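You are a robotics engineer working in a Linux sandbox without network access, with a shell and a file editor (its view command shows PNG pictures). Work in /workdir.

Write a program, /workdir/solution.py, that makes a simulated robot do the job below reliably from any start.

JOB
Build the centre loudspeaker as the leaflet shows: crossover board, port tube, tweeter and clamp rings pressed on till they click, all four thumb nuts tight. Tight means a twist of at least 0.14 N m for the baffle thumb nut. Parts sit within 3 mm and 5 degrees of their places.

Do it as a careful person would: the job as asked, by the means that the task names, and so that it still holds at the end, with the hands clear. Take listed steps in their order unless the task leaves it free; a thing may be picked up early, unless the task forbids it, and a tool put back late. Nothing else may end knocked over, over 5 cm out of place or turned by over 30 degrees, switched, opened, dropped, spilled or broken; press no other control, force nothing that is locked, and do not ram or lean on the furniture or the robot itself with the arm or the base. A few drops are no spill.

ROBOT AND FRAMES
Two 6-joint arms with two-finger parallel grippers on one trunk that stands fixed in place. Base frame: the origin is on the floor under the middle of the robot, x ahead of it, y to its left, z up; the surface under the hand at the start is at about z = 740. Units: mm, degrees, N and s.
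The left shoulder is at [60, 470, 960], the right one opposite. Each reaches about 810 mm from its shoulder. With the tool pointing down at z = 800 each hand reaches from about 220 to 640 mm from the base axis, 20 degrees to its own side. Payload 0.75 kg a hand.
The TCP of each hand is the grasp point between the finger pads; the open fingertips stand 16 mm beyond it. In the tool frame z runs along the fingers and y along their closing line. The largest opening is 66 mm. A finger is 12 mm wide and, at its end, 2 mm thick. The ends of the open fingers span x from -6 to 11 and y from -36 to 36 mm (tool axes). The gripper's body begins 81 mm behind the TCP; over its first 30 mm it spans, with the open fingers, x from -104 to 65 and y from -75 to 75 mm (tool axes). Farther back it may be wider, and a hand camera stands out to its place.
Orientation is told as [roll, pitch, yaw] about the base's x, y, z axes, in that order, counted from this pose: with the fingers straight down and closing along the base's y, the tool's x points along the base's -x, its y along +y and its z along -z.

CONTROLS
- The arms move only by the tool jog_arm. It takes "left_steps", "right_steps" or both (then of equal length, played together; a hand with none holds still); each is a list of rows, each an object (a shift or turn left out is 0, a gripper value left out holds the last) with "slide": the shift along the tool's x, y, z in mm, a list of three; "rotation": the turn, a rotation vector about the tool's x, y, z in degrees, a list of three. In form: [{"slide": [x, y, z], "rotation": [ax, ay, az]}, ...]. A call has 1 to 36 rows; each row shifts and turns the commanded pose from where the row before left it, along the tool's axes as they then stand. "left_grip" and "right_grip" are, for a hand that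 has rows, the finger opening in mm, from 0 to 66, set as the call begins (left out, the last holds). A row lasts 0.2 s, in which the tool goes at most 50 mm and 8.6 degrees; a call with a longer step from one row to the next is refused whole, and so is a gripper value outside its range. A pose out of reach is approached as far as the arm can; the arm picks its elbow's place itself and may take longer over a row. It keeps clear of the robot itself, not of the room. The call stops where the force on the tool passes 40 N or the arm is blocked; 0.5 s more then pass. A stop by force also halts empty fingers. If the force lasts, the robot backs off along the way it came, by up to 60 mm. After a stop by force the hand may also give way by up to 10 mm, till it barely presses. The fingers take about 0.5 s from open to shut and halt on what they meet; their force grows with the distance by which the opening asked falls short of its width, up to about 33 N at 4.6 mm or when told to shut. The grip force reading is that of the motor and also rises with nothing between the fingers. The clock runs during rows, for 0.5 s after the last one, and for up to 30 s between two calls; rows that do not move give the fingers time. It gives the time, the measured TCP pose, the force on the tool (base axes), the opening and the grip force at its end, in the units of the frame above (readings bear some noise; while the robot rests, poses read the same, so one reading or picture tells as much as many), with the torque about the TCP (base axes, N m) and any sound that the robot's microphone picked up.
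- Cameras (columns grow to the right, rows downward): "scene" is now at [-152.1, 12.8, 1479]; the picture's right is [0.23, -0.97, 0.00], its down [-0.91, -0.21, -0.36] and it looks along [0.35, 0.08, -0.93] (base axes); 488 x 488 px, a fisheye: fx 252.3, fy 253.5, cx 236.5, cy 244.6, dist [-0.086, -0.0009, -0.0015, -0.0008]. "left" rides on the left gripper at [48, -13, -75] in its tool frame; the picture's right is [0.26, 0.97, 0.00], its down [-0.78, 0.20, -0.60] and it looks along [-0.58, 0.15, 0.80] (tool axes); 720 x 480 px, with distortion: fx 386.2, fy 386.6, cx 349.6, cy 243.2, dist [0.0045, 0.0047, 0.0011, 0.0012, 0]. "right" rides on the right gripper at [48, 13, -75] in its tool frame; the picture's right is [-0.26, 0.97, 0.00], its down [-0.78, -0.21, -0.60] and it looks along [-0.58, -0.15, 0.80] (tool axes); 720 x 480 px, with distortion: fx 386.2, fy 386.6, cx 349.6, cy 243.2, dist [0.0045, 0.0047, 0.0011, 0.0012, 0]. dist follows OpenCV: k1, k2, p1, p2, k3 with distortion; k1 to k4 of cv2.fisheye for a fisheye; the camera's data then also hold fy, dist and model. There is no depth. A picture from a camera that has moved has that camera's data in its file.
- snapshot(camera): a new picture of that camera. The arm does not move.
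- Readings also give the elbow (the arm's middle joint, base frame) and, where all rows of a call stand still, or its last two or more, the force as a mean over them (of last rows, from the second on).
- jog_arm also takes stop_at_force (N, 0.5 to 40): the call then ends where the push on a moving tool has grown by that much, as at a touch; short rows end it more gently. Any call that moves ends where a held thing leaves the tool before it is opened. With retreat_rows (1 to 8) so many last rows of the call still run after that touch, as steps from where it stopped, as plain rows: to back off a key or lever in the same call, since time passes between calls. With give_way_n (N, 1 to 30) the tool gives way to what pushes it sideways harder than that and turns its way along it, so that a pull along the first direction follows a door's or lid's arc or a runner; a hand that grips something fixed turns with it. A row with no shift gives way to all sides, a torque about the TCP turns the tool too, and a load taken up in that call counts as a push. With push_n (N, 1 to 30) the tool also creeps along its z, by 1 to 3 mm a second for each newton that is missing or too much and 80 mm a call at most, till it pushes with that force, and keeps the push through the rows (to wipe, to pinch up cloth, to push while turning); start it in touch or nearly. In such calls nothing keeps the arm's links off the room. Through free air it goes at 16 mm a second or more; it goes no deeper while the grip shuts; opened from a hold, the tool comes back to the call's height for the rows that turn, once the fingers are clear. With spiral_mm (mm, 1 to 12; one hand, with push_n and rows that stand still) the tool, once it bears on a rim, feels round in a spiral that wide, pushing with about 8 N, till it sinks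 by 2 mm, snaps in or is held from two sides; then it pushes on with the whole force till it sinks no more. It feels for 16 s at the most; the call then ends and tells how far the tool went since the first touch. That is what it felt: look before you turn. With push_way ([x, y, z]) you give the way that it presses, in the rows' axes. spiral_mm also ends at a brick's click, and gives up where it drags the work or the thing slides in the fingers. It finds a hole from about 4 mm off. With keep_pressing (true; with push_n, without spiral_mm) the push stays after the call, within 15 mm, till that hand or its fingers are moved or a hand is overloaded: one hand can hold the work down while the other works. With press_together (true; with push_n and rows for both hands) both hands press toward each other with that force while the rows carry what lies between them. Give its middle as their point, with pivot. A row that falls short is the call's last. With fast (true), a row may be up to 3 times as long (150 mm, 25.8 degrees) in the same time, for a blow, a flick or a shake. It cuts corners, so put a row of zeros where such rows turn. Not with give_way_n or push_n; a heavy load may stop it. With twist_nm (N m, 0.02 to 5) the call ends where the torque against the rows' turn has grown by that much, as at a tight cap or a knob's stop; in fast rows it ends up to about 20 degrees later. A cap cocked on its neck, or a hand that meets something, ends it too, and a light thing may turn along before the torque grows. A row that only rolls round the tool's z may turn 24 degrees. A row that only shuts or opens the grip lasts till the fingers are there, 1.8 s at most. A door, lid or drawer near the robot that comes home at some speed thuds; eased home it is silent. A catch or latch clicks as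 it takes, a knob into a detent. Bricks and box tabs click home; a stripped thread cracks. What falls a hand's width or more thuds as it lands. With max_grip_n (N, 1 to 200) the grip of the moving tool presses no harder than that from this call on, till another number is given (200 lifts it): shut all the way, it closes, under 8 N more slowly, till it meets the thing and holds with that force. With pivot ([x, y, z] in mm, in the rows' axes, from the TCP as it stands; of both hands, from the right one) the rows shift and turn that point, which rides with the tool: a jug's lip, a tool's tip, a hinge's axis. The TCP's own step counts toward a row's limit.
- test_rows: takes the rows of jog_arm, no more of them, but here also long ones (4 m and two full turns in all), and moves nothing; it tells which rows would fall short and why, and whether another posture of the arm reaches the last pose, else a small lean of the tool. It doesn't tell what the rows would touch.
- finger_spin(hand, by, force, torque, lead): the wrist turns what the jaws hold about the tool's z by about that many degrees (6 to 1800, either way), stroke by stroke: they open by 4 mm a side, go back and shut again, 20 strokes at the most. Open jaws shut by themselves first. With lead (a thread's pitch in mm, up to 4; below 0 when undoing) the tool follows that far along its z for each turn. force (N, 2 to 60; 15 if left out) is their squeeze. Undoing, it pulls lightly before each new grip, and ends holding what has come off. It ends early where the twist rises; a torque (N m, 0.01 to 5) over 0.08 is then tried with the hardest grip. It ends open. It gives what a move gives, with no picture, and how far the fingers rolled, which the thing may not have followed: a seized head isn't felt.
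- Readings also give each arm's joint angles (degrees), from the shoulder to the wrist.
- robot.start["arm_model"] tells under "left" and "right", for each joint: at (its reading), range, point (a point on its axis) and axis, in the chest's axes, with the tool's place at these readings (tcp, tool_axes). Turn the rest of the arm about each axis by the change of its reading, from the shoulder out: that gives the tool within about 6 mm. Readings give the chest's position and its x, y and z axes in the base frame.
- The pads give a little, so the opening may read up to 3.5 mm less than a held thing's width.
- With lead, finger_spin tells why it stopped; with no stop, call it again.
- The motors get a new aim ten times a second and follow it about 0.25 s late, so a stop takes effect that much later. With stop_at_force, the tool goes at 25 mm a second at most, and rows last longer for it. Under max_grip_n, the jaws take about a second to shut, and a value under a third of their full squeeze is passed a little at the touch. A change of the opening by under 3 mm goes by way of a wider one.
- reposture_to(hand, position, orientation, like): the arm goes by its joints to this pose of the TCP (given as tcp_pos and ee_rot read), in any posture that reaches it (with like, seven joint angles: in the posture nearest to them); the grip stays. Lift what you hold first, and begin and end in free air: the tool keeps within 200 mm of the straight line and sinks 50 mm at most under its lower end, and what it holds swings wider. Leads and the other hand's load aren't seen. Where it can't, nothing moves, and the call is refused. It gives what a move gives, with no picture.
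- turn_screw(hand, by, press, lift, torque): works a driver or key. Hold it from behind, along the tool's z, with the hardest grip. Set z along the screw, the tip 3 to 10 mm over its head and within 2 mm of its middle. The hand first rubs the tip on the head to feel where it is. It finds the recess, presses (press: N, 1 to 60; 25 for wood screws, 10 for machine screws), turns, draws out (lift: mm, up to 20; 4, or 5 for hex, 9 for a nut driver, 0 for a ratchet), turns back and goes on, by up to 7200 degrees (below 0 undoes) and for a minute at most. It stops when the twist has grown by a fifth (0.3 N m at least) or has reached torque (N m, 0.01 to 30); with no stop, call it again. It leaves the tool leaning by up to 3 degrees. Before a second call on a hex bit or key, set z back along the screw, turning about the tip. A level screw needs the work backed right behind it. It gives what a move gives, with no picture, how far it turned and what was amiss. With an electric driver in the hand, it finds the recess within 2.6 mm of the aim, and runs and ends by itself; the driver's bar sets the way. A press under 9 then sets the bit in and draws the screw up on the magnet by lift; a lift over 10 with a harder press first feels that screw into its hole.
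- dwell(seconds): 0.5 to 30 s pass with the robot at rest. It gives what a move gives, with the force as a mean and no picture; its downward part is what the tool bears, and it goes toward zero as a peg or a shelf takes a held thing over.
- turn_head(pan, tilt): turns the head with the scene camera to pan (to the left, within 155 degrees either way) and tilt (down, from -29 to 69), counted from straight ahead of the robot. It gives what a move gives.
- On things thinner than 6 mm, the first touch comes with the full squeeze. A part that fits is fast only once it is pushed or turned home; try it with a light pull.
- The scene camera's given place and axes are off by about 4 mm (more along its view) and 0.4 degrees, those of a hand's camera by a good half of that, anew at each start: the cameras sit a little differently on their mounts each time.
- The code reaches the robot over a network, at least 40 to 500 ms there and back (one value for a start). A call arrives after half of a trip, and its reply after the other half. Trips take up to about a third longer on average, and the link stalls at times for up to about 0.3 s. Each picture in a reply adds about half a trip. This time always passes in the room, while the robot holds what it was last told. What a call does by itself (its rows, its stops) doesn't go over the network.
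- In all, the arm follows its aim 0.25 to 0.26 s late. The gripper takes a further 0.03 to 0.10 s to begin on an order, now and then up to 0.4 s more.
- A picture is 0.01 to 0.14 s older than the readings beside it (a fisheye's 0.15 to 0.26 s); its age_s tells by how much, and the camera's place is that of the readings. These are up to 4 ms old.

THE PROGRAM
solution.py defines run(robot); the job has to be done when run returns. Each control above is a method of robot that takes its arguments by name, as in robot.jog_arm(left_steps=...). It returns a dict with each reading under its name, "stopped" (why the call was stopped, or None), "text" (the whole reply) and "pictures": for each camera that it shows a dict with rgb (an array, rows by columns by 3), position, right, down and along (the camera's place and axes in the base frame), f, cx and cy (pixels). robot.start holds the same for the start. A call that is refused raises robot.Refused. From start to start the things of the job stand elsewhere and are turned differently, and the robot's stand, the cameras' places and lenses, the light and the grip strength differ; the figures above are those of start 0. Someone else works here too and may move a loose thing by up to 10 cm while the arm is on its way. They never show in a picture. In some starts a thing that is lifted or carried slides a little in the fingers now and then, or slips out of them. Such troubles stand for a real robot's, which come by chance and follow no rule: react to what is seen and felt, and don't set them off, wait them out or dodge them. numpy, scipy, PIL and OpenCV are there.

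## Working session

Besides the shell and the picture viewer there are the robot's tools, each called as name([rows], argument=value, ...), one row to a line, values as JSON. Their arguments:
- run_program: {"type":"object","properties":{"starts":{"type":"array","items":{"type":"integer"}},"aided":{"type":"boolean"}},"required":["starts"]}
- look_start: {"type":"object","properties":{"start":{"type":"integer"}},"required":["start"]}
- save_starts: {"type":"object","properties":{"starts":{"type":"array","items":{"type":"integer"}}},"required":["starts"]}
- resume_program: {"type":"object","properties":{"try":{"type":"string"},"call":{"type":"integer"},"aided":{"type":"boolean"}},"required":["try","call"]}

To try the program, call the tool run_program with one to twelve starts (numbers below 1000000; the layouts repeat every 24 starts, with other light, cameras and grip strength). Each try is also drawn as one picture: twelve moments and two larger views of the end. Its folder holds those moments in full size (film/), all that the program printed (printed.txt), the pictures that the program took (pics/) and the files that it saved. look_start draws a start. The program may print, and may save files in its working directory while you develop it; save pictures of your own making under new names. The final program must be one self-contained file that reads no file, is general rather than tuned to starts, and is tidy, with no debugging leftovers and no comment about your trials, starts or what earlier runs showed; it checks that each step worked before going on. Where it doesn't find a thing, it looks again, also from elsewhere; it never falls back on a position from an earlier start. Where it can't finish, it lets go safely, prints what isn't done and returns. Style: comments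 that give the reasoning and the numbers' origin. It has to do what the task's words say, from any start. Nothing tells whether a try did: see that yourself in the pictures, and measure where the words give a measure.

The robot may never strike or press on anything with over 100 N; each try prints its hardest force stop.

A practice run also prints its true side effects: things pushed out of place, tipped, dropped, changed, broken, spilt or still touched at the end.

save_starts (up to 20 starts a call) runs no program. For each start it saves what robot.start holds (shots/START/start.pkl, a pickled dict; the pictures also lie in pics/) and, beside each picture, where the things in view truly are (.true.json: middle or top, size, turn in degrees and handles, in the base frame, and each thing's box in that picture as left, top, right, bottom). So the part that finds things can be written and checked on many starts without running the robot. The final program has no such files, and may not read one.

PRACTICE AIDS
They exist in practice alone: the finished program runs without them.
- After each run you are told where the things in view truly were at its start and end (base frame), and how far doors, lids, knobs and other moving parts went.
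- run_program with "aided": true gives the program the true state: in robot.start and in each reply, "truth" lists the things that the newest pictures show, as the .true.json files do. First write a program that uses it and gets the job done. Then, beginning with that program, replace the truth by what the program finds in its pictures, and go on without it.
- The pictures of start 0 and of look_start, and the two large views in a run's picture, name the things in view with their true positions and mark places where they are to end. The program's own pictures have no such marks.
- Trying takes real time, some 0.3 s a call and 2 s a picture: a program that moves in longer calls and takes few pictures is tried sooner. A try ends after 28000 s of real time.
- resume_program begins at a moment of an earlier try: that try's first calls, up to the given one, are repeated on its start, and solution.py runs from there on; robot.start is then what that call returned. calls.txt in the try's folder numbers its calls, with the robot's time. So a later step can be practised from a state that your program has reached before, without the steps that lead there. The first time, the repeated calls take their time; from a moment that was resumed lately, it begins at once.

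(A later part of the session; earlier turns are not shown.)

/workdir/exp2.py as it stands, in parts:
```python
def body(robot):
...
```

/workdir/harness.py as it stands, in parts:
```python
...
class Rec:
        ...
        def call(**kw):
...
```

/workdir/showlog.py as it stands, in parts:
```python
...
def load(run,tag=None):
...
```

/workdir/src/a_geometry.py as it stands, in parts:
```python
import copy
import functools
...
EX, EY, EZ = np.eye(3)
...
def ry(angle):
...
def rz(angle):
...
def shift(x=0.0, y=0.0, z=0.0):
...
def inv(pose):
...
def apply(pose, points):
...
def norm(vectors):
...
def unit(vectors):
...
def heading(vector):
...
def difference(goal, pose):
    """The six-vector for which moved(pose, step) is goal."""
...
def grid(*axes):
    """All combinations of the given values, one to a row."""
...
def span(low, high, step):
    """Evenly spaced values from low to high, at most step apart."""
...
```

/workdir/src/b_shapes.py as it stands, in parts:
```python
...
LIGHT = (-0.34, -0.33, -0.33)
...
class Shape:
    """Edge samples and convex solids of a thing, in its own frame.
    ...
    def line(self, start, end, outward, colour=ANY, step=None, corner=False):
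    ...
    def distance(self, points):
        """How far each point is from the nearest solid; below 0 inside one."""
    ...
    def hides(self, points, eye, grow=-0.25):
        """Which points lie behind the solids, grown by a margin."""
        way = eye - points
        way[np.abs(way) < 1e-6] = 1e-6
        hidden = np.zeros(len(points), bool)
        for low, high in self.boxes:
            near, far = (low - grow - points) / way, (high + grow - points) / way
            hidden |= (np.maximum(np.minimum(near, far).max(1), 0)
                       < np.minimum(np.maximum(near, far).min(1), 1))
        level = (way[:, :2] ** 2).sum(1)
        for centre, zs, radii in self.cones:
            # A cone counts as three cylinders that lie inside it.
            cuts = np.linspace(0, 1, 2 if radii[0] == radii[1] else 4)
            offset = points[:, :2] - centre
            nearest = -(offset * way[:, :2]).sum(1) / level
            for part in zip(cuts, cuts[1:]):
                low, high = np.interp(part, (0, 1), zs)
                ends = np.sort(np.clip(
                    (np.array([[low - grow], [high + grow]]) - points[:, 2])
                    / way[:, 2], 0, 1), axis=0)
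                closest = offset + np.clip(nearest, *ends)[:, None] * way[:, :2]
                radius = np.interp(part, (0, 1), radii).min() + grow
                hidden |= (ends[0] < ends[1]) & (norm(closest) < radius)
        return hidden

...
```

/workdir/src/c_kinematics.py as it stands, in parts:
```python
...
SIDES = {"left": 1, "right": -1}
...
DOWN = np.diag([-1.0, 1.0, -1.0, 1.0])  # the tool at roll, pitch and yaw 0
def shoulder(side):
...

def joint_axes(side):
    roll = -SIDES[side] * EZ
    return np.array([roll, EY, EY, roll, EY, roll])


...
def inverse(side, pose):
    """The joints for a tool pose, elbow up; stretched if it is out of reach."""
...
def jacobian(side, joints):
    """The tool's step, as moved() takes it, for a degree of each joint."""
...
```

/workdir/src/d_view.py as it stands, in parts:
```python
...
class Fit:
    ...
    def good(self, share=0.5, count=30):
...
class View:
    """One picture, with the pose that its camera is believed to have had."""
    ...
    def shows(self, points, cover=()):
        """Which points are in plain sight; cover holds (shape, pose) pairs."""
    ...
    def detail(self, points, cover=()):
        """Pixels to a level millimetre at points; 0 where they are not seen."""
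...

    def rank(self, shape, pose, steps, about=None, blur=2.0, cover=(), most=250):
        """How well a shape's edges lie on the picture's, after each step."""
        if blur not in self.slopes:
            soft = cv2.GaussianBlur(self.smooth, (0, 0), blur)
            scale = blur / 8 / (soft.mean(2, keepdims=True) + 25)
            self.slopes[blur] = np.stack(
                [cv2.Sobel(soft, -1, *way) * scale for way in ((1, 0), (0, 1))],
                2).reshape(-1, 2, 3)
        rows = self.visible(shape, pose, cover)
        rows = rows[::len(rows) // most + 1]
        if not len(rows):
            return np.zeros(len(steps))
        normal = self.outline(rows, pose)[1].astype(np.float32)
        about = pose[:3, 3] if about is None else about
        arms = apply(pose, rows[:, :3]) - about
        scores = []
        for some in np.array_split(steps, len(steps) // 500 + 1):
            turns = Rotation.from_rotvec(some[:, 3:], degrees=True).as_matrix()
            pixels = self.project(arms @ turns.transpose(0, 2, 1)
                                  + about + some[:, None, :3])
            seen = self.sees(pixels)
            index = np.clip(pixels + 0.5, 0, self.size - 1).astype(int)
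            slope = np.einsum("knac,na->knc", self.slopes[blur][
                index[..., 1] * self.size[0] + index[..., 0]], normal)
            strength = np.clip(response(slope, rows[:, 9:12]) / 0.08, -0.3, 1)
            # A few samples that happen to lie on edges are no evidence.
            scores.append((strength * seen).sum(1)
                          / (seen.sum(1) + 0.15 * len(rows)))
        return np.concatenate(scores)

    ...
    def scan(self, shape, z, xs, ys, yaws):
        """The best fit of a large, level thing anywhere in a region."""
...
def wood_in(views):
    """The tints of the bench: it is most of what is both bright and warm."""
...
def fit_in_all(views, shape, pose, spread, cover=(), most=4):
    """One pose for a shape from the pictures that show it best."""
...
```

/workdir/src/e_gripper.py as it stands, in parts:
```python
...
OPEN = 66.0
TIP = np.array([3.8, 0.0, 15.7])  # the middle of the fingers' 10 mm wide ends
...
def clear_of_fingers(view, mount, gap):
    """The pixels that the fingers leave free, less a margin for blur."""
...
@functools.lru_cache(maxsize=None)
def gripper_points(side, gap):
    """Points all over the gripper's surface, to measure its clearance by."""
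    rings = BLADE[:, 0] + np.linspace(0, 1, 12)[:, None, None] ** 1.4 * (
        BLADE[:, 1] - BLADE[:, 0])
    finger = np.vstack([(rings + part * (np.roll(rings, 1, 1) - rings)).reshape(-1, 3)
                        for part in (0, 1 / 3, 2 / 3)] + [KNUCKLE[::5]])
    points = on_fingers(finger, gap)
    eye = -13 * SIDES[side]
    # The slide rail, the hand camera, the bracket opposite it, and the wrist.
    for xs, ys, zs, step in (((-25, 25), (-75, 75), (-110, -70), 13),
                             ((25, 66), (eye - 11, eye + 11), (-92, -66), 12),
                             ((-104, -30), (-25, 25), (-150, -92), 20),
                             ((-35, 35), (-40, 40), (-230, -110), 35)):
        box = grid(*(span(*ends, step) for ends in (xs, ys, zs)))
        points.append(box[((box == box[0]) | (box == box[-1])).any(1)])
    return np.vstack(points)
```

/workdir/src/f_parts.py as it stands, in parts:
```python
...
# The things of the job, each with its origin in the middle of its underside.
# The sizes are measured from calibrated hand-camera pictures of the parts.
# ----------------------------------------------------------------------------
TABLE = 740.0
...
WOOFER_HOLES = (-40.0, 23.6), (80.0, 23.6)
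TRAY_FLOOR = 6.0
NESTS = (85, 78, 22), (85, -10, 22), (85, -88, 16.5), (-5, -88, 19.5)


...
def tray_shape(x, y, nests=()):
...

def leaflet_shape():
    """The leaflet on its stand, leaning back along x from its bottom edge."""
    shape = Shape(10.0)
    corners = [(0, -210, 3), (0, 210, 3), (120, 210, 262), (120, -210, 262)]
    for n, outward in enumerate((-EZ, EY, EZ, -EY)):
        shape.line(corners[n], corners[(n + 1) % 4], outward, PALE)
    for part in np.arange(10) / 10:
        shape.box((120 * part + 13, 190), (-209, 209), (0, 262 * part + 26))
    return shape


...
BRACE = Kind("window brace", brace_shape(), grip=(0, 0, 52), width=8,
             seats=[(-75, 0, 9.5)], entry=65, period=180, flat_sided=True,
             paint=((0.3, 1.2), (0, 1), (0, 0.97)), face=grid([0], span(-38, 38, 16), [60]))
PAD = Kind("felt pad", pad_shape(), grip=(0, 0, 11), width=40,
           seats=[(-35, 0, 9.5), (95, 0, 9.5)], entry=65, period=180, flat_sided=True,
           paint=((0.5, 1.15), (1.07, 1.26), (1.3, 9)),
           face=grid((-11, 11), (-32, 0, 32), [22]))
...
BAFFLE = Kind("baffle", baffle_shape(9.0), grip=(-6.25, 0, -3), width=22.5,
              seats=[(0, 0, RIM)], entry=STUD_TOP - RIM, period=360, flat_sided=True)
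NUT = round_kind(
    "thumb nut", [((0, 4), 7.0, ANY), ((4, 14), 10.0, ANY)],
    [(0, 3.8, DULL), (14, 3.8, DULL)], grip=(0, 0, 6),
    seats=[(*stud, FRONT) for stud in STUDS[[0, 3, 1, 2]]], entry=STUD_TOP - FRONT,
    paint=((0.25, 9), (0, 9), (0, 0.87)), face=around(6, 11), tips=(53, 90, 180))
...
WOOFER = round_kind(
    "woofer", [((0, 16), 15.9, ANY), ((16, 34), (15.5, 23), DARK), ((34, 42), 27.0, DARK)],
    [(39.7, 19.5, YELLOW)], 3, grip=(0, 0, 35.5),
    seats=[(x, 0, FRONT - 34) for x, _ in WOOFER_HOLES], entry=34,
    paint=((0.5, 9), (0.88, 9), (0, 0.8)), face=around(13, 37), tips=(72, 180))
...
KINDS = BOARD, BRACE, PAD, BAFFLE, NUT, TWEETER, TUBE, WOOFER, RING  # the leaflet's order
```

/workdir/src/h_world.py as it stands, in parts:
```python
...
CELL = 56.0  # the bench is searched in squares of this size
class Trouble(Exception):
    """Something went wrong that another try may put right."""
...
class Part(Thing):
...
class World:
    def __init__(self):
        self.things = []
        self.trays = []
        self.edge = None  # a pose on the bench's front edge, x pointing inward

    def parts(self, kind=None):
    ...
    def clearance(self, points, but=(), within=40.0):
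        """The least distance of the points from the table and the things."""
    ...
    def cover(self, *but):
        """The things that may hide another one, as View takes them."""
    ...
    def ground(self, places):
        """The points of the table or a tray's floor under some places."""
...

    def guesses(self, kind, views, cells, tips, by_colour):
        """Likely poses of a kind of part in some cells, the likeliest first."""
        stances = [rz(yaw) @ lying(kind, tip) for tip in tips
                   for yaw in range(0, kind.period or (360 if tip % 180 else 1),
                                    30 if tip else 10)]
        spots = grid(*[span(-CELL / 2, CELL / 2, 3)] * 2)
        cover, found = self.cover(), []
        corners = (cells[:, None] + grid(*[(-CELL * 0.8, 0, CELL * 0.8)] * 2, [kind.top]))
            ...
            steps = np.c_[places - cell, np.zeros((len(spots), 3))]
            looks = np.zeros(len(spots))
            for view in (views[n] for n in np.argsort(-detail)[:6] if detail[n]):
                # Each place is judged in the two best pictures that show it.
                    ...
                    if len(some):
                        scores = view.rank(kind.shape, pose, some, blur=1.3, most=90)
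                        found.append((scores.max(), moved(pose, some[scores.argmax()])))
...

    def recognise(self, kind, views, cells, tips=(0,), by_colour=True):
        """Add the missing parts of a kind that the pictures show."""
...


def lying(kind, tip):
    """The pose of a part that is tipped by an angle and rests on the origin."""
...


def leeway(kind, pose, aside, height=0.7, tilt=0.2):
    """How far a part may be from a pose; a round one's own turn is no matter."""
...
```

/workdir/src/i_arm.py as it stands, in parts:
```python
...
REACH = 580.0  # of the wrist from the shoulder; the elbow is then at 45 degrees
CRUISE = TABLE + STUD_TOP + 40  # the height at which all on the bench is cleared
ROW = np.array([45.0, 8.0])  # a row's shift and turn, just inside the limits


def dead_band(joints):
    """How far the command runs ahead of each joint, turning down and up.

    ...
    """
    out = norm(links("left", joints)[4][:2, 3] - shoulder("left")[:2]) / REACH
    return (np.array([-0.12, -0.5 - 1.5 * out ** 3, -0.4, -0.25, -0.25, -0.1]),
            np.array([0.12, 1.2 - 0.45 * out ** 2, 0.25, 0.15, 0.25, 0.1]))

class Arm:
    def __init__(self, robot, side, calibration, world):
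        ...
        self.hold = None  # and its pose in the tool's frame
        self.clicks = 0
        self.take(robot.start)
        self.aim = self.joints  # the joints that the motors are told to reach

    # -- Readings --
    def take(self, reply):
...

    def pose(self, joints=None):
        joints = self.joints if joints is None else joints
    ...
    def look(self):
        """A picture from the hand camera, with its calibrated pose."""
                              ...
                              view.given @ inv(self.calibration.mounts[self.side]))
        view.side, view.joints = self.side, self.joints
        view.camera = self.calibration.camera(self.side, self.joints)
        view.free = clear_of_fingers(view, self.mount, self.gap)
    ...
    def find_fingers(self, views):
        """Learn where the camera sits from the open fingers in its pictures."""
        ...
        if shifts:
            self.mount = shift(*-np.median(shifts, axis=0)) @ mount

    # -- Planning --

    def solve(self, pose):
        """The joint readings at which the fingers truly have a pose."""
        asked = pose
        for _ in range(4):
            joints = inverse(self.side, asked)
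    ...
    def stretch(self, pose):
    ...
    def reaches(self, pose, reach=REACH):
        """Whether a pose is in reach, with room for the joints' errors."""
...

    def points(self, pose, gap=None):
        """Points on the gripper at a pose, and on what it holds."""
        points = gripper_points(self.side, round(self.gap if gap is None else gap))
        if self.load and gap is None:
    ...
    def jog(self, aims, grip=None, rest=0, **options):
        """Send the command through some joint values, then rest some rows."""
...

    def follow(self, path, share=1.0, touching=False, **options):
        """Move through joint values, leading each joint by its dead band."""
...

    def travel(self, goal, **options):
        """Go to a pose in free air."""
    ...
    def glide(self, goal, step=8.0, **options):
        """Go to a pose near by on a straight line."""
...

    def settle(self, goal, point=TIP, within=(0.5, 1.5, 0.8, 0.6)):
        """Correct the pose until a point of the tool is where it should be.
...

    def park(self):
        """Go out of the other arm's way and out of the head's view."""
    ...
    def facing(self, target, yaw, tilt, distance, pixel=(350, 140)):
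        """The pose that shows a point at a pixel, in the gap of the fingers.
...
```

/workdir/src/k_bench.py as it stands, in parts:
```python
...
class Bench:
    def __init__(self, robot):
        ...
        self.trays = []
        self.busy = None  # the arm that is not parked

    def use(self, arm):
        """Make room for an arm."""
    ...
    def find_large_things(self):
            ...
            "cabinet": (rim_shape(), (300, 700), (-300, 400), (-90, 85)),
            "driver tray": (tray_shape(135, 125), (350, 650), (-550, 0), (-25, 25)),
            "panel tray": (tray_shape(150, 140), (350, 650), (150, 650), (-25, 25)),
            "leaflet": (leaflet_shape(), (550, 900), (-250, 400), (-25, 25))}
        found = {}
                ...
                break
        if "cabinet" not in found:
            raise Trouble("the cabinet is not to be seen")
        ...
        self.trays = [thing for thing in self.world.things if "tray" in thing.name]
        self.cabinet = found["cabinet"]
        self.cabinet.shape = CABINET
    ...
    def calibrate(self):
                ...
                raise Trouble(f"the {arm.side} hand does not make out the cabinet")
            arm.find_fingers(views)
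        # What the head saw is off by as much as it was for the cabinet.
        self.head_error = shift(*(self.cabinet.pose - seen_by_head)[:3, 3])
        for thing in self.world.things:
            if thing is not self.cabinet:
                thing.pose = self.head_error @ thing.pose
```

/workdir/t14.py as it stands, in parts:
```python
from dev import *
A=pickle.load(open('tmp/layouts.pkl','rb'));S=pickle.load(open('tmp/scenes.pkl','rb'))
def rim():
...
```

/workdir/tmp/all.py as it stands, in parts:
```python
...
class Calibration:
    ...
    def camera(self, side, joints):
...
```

View /workdir/tmp/m.png

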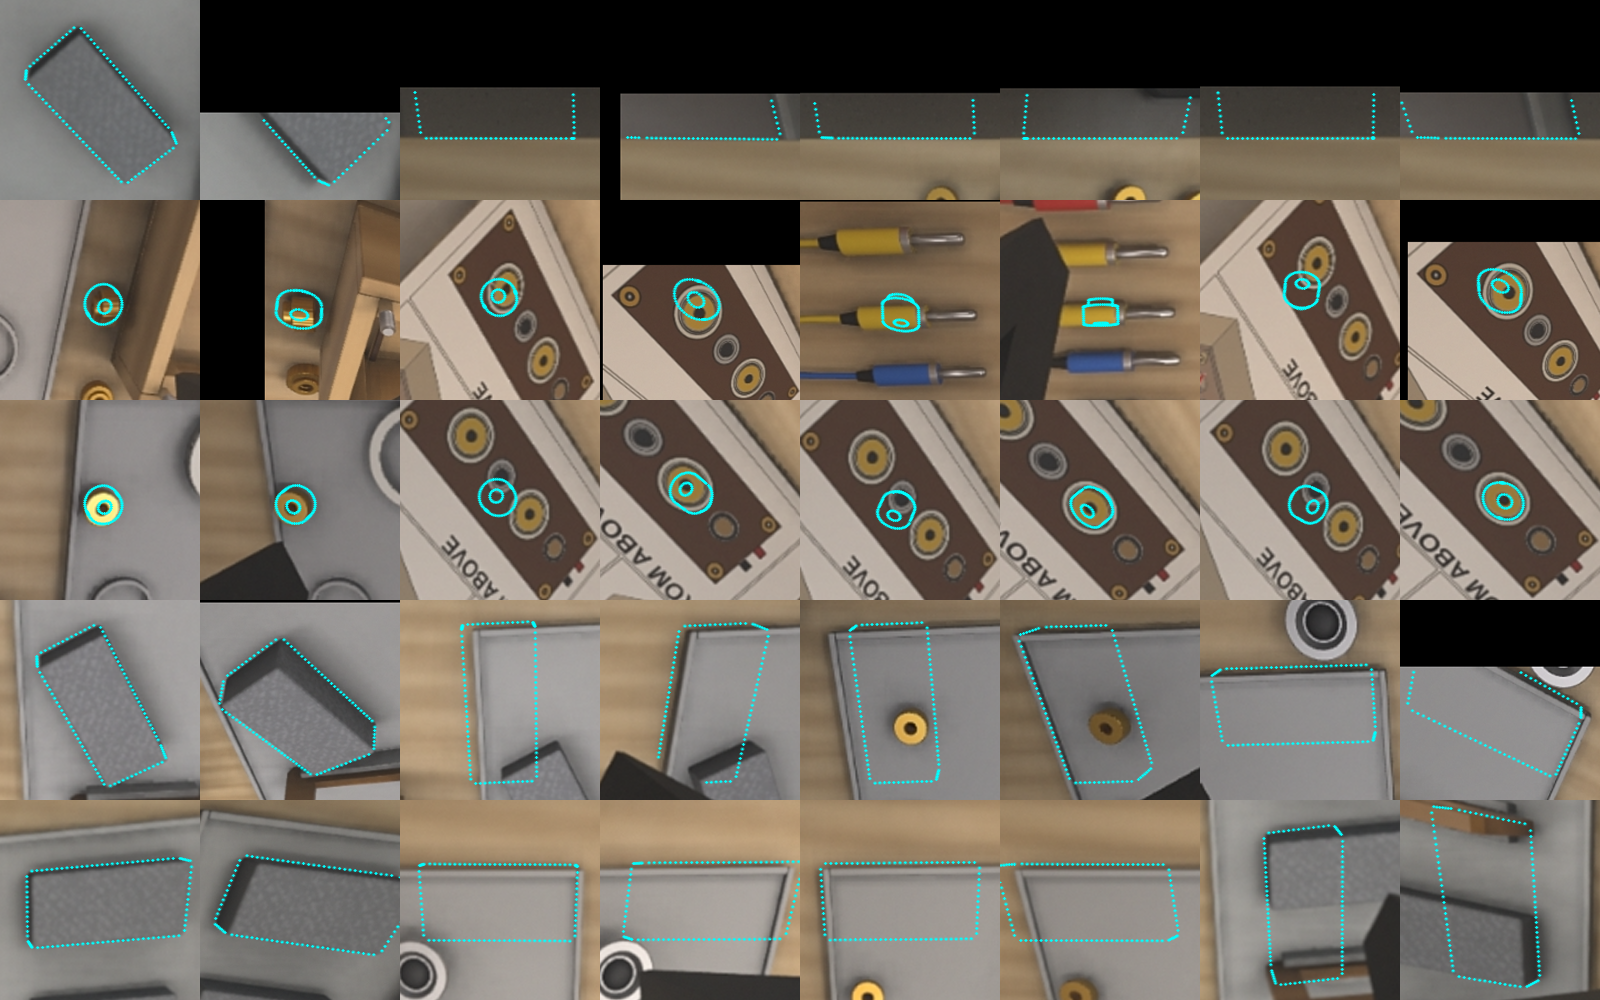

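```bash
cd /workdir && python3 - <<'E'
p='src/d_view.py';s=open(p).read()
s=s.replace('''cover=(), most=250):
        """How well a shape's edges lie on the picture's, after each step."""''','''cover=(), most=250,
             full=0.08):
        """How well a shape's edges lie on the picture's, after each step.

        Up to most samples are tried; a contrast of full counts fully.
        """''').replace("rows[:, 9:12]) / 0.08,","rows[:, 9:12]) / full,")
open(p,'w').write(s)

p='src/b_shapes.py';s=open(p).read()
s=s.replace('''        hidden = np.zeros(len(points), bool)
        for low, high in self.boxes:
            near, far = (low - grow - points) / way, (high + grow - points) / way
            hidden |= (np.maximum(np.minimum(near, far).max(1), 0)
                       < np.minimum(np.maximum(near, far).min(1), 1))
''','''
        def behind(low, high):
            near, far = (low - grow - points) / way, (high + grow - points) / way
            return (np.maximum(np.minimum(near, far).max(1), 0)
                    < np.minimum(np.maximum(near, far).min(1), 1))

        hidden = np.zeros(len(points), bool)
        if not (self.boxes or self.cones) or not behind(*self.bounds).any():
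            return hidden
        for box in self.boxes:
            hidden |= behind(*box)
''')
open(p,'w').write(s)

p='src/h_world.py';s=open(p).read()
s=s.replace("blur=1.3, most=90)","blur=1.3, most=90,\n                                           full=0.025)")
s=s.replace("            looks = np.zeros(len(spots))\n","            looks = 2 * (self.inboard(places) < 0)\n")
a=s.index("    def recognise");b=s.index("def lying")
s=s[:a]+'''    def sightings(self, kind, views, cells, tips=(0,), by_colour=True):
        """Fits of what may be parts of a kind, the best first."""
        return sorted((fit_in_all(views, kind.shape, pose, leeway(kind, pose, 2.5),
                                  self.cover())
                       for pose in self.guesses(kind, views, cells, tips, by_colour)),
                      key=lambda fit: -fit.share)


'''+s[b:]
s=s.replace('''    def guesses(''','''    def inboard(self, points):
        """How far points lie from the bench's front edge."""
        return apply(inv(self.edge), points)[..., 0]

    def cells(self, centre=(520, -20), radius=640):
        """The squares round a place, by default all that a hand can reach."""
        steps = np.arange(-(radius // CELL), radius // CELL + 1) * CELL
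        cells = self.ground(centre[:2] + grid(steps, steps))
        return cells[(norm(cells[:, :2] - centre[:2]) <= radius)
                     & (self.inboard(cells) > -CELL / 2) & (distances(cells).min(0) < 810)]

    def guesses(''')
open(p,'w').write(s)

p='src/c_kinematics.py';s=open(p).read()
s=s.replace('''def joint_axes''','''def distances(points):
    """How far points are from each shoulder, seen from above."""
    return np.array([norm((points - shoulder(side))[..., :2]) for side in SIDES])


def joint_axes''')
open(p,'w').write(s)

p='src/e_gripper.py';s=open(p).read()
s=s.replace('''def gripper_points(side, gap):
    """Points all over the gripper's surface, to measure its clearance by."""''','''def gripper_points(side, gap, margin):
    """Points all over the gripper, grown by a margin except beyond its tips."""''')
s=s.replace('''    return np.vstack(points)
''','''    points = np.vstack(points)
    return points + margin * (unit(points * (1, 1, 0)) + EZ * (points[:, 2:] < -40))
''')
open(p,'w').write(s)

p='src/f_parts.py';s=open(p).read()
s=s.replace('''def leaflet_shape''','''def edge_shape():
    """The bench's front edge, against the darker floor."""
    shape = Shape(10.0)
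    shape.line((0, -300, 0), (0, 300, 0), -EX, LIGHT)
    return shape


def leaflet_shape''')
open(p,'w').write(s)

p='src/i_arm.py';s=open(p).read()
a=s.index("    return (np.array([-0.12");b=s.index("class Arm")
s=s[:a]+'''    return (np.array([-0.19, -1.7 - 1.35 * out ** 2, -0.68, -0.15, -0.05, -0.14]),
            np.array([0.19, 0.15 - 0.3 * out ** 2, -0.2, 0.15, 0.12, 0.14]))


'''+s[b:]
s=s.replace('''just inside the limits
''','''just inside the limits
STIFFNESS = np.array([1.9, 1.7, 5.5, 0.6, 3.5, 0.2])  # of the joints, in N m a degree
''')
s=s.replace('''        self.clicks = 0
        self.take(robot.start)
        self.aim = self.joints  # the joints that the motors are told to reach
''','''        self.sample = View(robot.start["pictures"][side])  # its lens and its tints
        self.clicks = 0
        self.take(robot.start)
        self.relax()
''')
s=s.replace('''    def pose(self, joints=None):''','''    def relax(self):
        """Take the command to be where it would rest, when it is not known."""
        self.aim = self.joints + np.mean(dead_band(self.joints), axis=0)

    def pose(self, joints=None):''')
s=s.replace("view.side, view.joints = self.side, self.joints\n","view.side, view.joints, view.wood = self.side, self.joints, self.sample.wood\n")
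s=s.replace('''            self.mount = shift(*-np.median(shifts, axis=0)) @ mount
''','''            self.mount = shift(*-np.median(shifts, axis=0)) @ mount
        self.sample.free = clear_of_fingers(self.sample, self.mount, OPEN)

    def preview(self, pose):
        """A view that tells what the open hand would have in sight from a pose."""
        self.sample.camera = pose @ self.mount
        return self.sample
''')
s=s.replace('''    def points(self, pose, gap=None):
        """Points on the gripper at a pose, and on what it holds."""
        points = gripper_points(self.side, round(self.gap if gap is None else gap))''','''    def effort(self, pose):
        """A cost that grows as the arm stretches and the wrist twists."""
        joints = inverse(self.side, pose)
        return (max(self.stretch(pose) - 500, 0) / 40) ** 2 + abs(joints[3]) / 40 \\
            + (joints[5] / 130) ** 2

    def points(self, pose, gap=None, margin=0.0):
        """Points on the gripper at a pose, and on what it holds."""
        points = gripper_points(self.side, round(self.gap if gap is None else gap), margin)''')
s=s.replace("                self.aim = self.joints\n                break","                self.relax()\n                break")
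a=s.index("    def follow(");b=s.index("    def travel(")
s=s[:a]+'''    def follow(self, path, push=None, touching=False, **options):
        """Move through joint values, leading each joint by its dead band.

        With push, the joints' springs are also wound up by the torques that
        press straight down with that many newtons.
        """
        aims, before = [], self.joints
        resting = np.clip(self.aim - before, *dead_band(before))[1]
        for joints in path:
            down, up = dead_band(joints)
            change = joints - before
            lead = down + (up - down) * np.clip(0.5 + change / 0.15, 0, 1)
            # The shoulder's band is wide: it is not crossed for a trifle.
            if push is not None or change[1] > 0.03:
                resting = up[1]
            elif change[1] < -0.2:
                resting = down[1]
            lead[1] = resting
            if push:
                lead -= push * np.degrees(jacobian(self.side, joints)[2]) / 1000 / STIFFNESS
            aims.append(joints + lead)
            before = joints
        reply = self.jog(aims, **options)
        if not touching and push is None and not reply["stopped"]:
            # The command wanders by about half a millimetre a call. In free
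            # air, the miss tells where it has got to.
            self.aim = self.joints + np.clip(
                self.aim - self.joints + 0.4 * (self.joints - before), down - 0.4, up + 0.4)
        return reply

    def grip(self, opening):
        return self.jog([], grip=np.clip(opening, 0, OPEN), rest=1)

'''+s[b:]
a=s.index("    def settle(");b=s.index("    def park(")
s=s[:a]+'''    def miss(self, goal, point=TIP):
        """The step by which a point of the tool is short of its goal."""
        return difference(goal @ shift(*point), self.pose() @ shift(*point))

    def creep(self, goal, backs, way=EZ):
        """Near a pose in ever shorter steps, each making good the last one's miss."""
        for back in backs:
            self.glide(shift(*way * back) @ goal)

'''+s[b:]
open(p,'w').write(s)
E
cat > src/j_grasps.py <<'E'
# ----------------------------------------------------------------------------
# Ways to hold a part. Leaning the hand about its closing line adds reach.
# ----------------------------------------------------------------------------

# Beyond about 40 degrees the hand camera or its bracket meets the bench.
LEANS = (0, 10, -10, 20, -20, 30, -30, 40, -40)
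# How far the fingers open beyond the part, the room that they then keep from
# other things, and the cost of having to do with so little.
ROOM_TO_TAKE = ((22, 5.0, 0.0), (13, 3.0, 1.5), (9, 1.0, 5.0))
ROOM_TO_LEAVE = ((9, 4.0, 0.0), (6, 2.0, 1.0), (4, 0.5, 3.0))

Grasp = collections.namedtuple("Grasp", "cost arm tool gap")


def upright_grasp(kind, yaw, lean):
    """The tool's pose in the frame of a part that stands upright."""
    # A leaning finger reaches deepest with one corner, so that is put on the
    # part. Long parts are taken off centre, to bring their near end into view.
    contact = TIP + EX * (np.clip(-lean / 8, -3.3, 3.3) - 9 * (kind in (BRACE, PAD)))
    return shift(*kind.grip) @ rz(yaw) @ ry(lean) @ DOWN @ shift(*-contact)


def judge(arm, part, tool, rooms, cost):
    """The grasp with the most room that a tool pose allows, if it allows any."""
    for spare, margin, extra in rooms:
        gap = min(part.kind.width + spare, OPEN)
        if arm.world.clearance(arm.points(tool, gap, margin), (part,), 2) > 0:
            blind = not arm.preview(tool @ shift(z=-45)).shows(
                apply(tool, [TIP]), arm.world.cover(part))[0]
            return Grasp(cost + extra + 8 * blind, arm, tool, gap)
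    return None


def grasps(arms, part, pose, rooms, leans=LEANS):
    """For each way to hold an upright part at a pose, the cheapest grasp.

    The ways are keyed so that a part taken by one can be put down by the
    grasp with the same key at another pose.
    """
    kind, options = part.kind, []
    yaws = (90, 270) if kind.flat_sided else range(0, 360, 15)
    for arm, yaw, lean in itertools.product(arms, yaws, leans):
        tool = pose @ upright_grasp(kind, yaw, lean)
        if arm.reaches(shift(z=15) @ tool):
            key = arm.side, lean, kind.period and yaw % kind.period
            # Leaning toward the camera's side shows the part too much edge on.
            cost = arm.effort(tool) + abs(lean) / 8 + max(-lean, 0) / 10
            options.append((cost, key, arm, tool))
    best = {}
    for cost, key, arm, tool in sorted(options, key=lambda option: option[0]):
        if key not in best or cost < best[key].cost:
            grasp = judge(arm, part, tool, rooms, cost)
            if grasp and (key not in best or grasp.cost < best[key].cost):
                best[key] = grasp
    return best


def best_pair(takes, leaves):
    """The cheapest pair of grasps that hold the part in the same way."""
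    return min(((takes[key], leaves[key]) for key in takes if key in leaves),
               key=lambda pair: pair[0].cost + pair[1].cost, default=None)


E
sed -i 's/^import copy/import collections\nimport copy/' src/a_geometry.py
python3 - <<'E'
import os;os.chdir('/workdir')
p='src/k_bench.py';s=open(p).read()
s=s.replace("        self.trays = []\n","        self.views = []  # pictures that still show the loose parts as they lie\n")
s=s.replace("(tray_shape(135, 125), (350, 650), (-550, 0), (-25, 25))","(tray_shape(135, 125, NESTS), (350, 650), (-550, 0),\n                            (-25, 25))")
s=s.replace('''(-250, 400), (-25, 25))}''','''(-250, 400), (-25, 25)),
            "front edge": (edge_shape(), (200, 300), (0, 0), (-5, 5))}''')
a=s.index('        if "cabinet" not in found');b=s.index('        self.cabinet = found')
s=s[:a]+'''        else:
            raise Trouble(f"not to be seen: {', '.join(wanted.keys() - found.keys())}")
        self.world.edge = found.pop("front edge").pose
        self.world.things = [found[name] for name in wanted if name in found]
        self.world.trays = [found["driver tray"], found["panel tray"]]
        x, y = found["panel tray"].pose[:2, 3]
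        self.world.things.append(Part(BAFFLE, view.scan(
            BAFFLE.shape, TABLE + BAFFLE_POSTS, (x - 60, x + 60), (y - 120, y + 120),
            (-25, 25)).pose))
'''+s[b:]
a=s.index("            arm.find_fingers(views)\n")
s=s[:a]+'''            arm.find_fingers(views)
            arm.sample.wood = wood_in(views)
            for view in views:
                view.wood = arm.sample.wood
            self.views += views
        for view in self.views:
            view.camera = self.calibration.camera(view.side, view.joints)
        # What the head saw is off by as much as it was for the cabinet.
        error = shift(*(self.cabinet.pose - seen_by_head)[:3, 3])
        self.world.edge = error @ self.world.edge
        for thing in self.world.things:
            if thing is not self.cabinet:
                thing.pose = error @ thing.pose

    def survey(self, points, targets, distance, need, most):
        """Pictures that together show points in as much detail as is needed.

        The hands face some of the targets, from no lower than clears all
        that may stand on the bench, and take most pictures at the most.
        """
        options = []
        for arm, target, yaw, tilt in itertools.product(
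                self.arms, targets, span(-150, 150, 50), (-20, 0, 20, 42)):
            pose = arm.facing(target, yaw + self.dice.uniform(-20, 20),
                              tilt + self.dice.uniform(-8, 8), distance)
            if arm.reaches(pose, REACH - 10):
                hand = arm.points(pose)
                if (hand[:, 2].min() > TABLE + min(distance / 3, 120)
                        and self.world.clearance(hand) > 25):
                    options.append((arm, pose, arm.preview(pose).detail(
                        points, self.world.cover())))
        lack, chosen = np.full(len(points), need), []
        while options and len(chosen) < most:
            # No one picture counts for more than half of what a point needs.
            gains = [np.minimum(np.minimum(detail, need / 2), lack) for *_, detail in options]
            best = np.argmax([gain.sum() * (1.3 if option[0] is self.busy else 1)
                              for gain, option in zip(gains, options)])
            if gains[best].mean() < 0.008 * need:
                break
            lack -= gains[best]
            chosen.append(options.pop(best)[:2])
        views = []
        while chosen:
            arm, pose = chosen.pop(int(np.argmin([
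                np.abs(inverse(arm.side, pose) - arm.joints).max() + 999 * (arm is not self.busy)
                for arm, pose in chosen])))
            self.use(arm).travel(pose, grip=OPEN)
            views.append(arm.look())
        return views

    def look_closely(self, point, size, most=2):
        """Some pictures from near by of a thing of that size."""
        points = point + grid(*[(-size / 2, 0, size / 2)] * 2, [0])
        return self.survey(points, [point] * 2, 150 + size / 2, 3.0 * most, most)

    def sight(self, kind, cells, tips=(0,), by_colour=True):
        """Add the missing parts of a kind that are seen in some cells."""
        checked = []
        for fit in self.world.sightings(kind, self.views, cells, tips, by_colour):
            if len(self.world.parts(kind)) == len(kind.seats) or not fit.good(0.4):
                break
            middle = Part(kind, fit.pose).middle
            if (any(norm(middle - other) < 20 for other in checked)
                    or any(part.distance(middle[None]) < 2 for part in self.world.parts())):
                continue
            checked.append(middle)
            # Other things reach shares of about 0.65 from afar, and a nut is
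            # too small to tell from there which way up it lies.
            if fit.share < 0.78 or len(tips) > 1:
                views = self.look_closely(middle, np.ptp(kind.body.bounds, axis=0).max())
                self.views += views
                close = self.world.sightings(kind, views, self.world.ground([middle]),
                                             tips, by_colour) if views else []
                if not close or not close[0].good(0.62):
                    continue
                fit = close[0]
            self.world.things.append(Part(kind, fit.pose))

    def find_parts(self):
        """Look all over the bench until every loose part is found."""
        cells = self.world.cells()
        baffle, = self.world.parts(BAFFLE)
        for attempt in range(3):
            self.views += self.survey(cells + 10 * EZ, cells[attempt::5], 330, 1.7, 14)
            for tray in self.world.trays:
                fit = fit_in_all(self.views, tray.shape, tray.pose,
                                 (5, 5, 0.1, 0.01, 0.01, 1), self.world.cover())
                tray.pose = fit.pose if fit.good(0.4) else tray.pose
            baffle.pose = max((fit_in_all(self.views, baffle.shape, baffle.pose @ rz(turn),
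                                          (10, 8, 0.5, 0.1, 0.1, 2)) for turn in (0, 180)),
                              key=lambda fit: fit.share).pose
            # Nuts come last: known parts then hide what might pass for one.
            for kind in sorted(self.missing(), key=lambda kind: kind is NUT):
                tipped = kind is NUT or attempt == 2
                self.sight(kind, cells, (0, *kind.tips * tipped))
            if not self.missing():
                return

    def missing(self):
        return [kind for kind in KINDS if len(self.world.parts(kind)) < len(kind.seats)]


'''
s=s.replace("        self.busy = None  #","        self.dice = np.random.default_rng(1)  # so that no two searches are alike\n        self.busy = None  #")
open(p,'w').write(s)
p='src/f_parts.py';s=open(p).read()
s=s.replace("TRAY_FLOOR = 6.0\n","TRAY_FLOOR = 6.0\nBAFFLE_POSTS = 18.0  # the height at which the baffle lies in its tray\n")
open(p,'w').write(s)
E
cat > t24.py <<'E'
from dev import *
S=pickle.load(open('tmp/scenes.pkl','rb'))
for k in range(12):
    p=S[k];p=p if isinstance(p,dict) else p[0];p=p.get('pictures',{}).get('scene',p)
    f=View(p).scan(edge_shape(),740,(200,300),(0,0),(-5,5));print(k,f.pose[:2,3],round(heading(f.pose[:,0]),1),round(f.share,2),end=' | ')
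t=upright_grasp(WOOFER,0,30);print(apply(t,[(-1.3,0,15.7),(8.9,0,15.7),(48,0,-75),(0,0,-75)]))
E
python3 t24.py
```

```text
0 [303.02  -0.34] -6.5 0.52 | 1 [276.52  -0.01] -0.1 1.0 | 2 [287.5    0.04] 0.3 1.0 | 3 [278.09   0.01] 0.1 1.0 | 4 [280.01  -0.  ] -0.7 0.98 | 5 [275.13   0.16] 1.8 0.6 | 6 [284.5   -0.03] -0.4 1.0 | 7 [272.54  -0.02] -0.4 1.0 | 8 [231.7  -0. ] -0.1 1.0 | 9 [286.38   0.  ] 0.0 1.0 | 10 [282.74   0.  ] 0.0 1.0 | 11 [233.01  -0.01] -0.2 1.0 | [[  1.56   0.    34.6 ]
 [ -7.27   0.    39.7 ]
 [  4.21   0.   137.8 ]
 [ 45.78   0.   113.8 ]]
```

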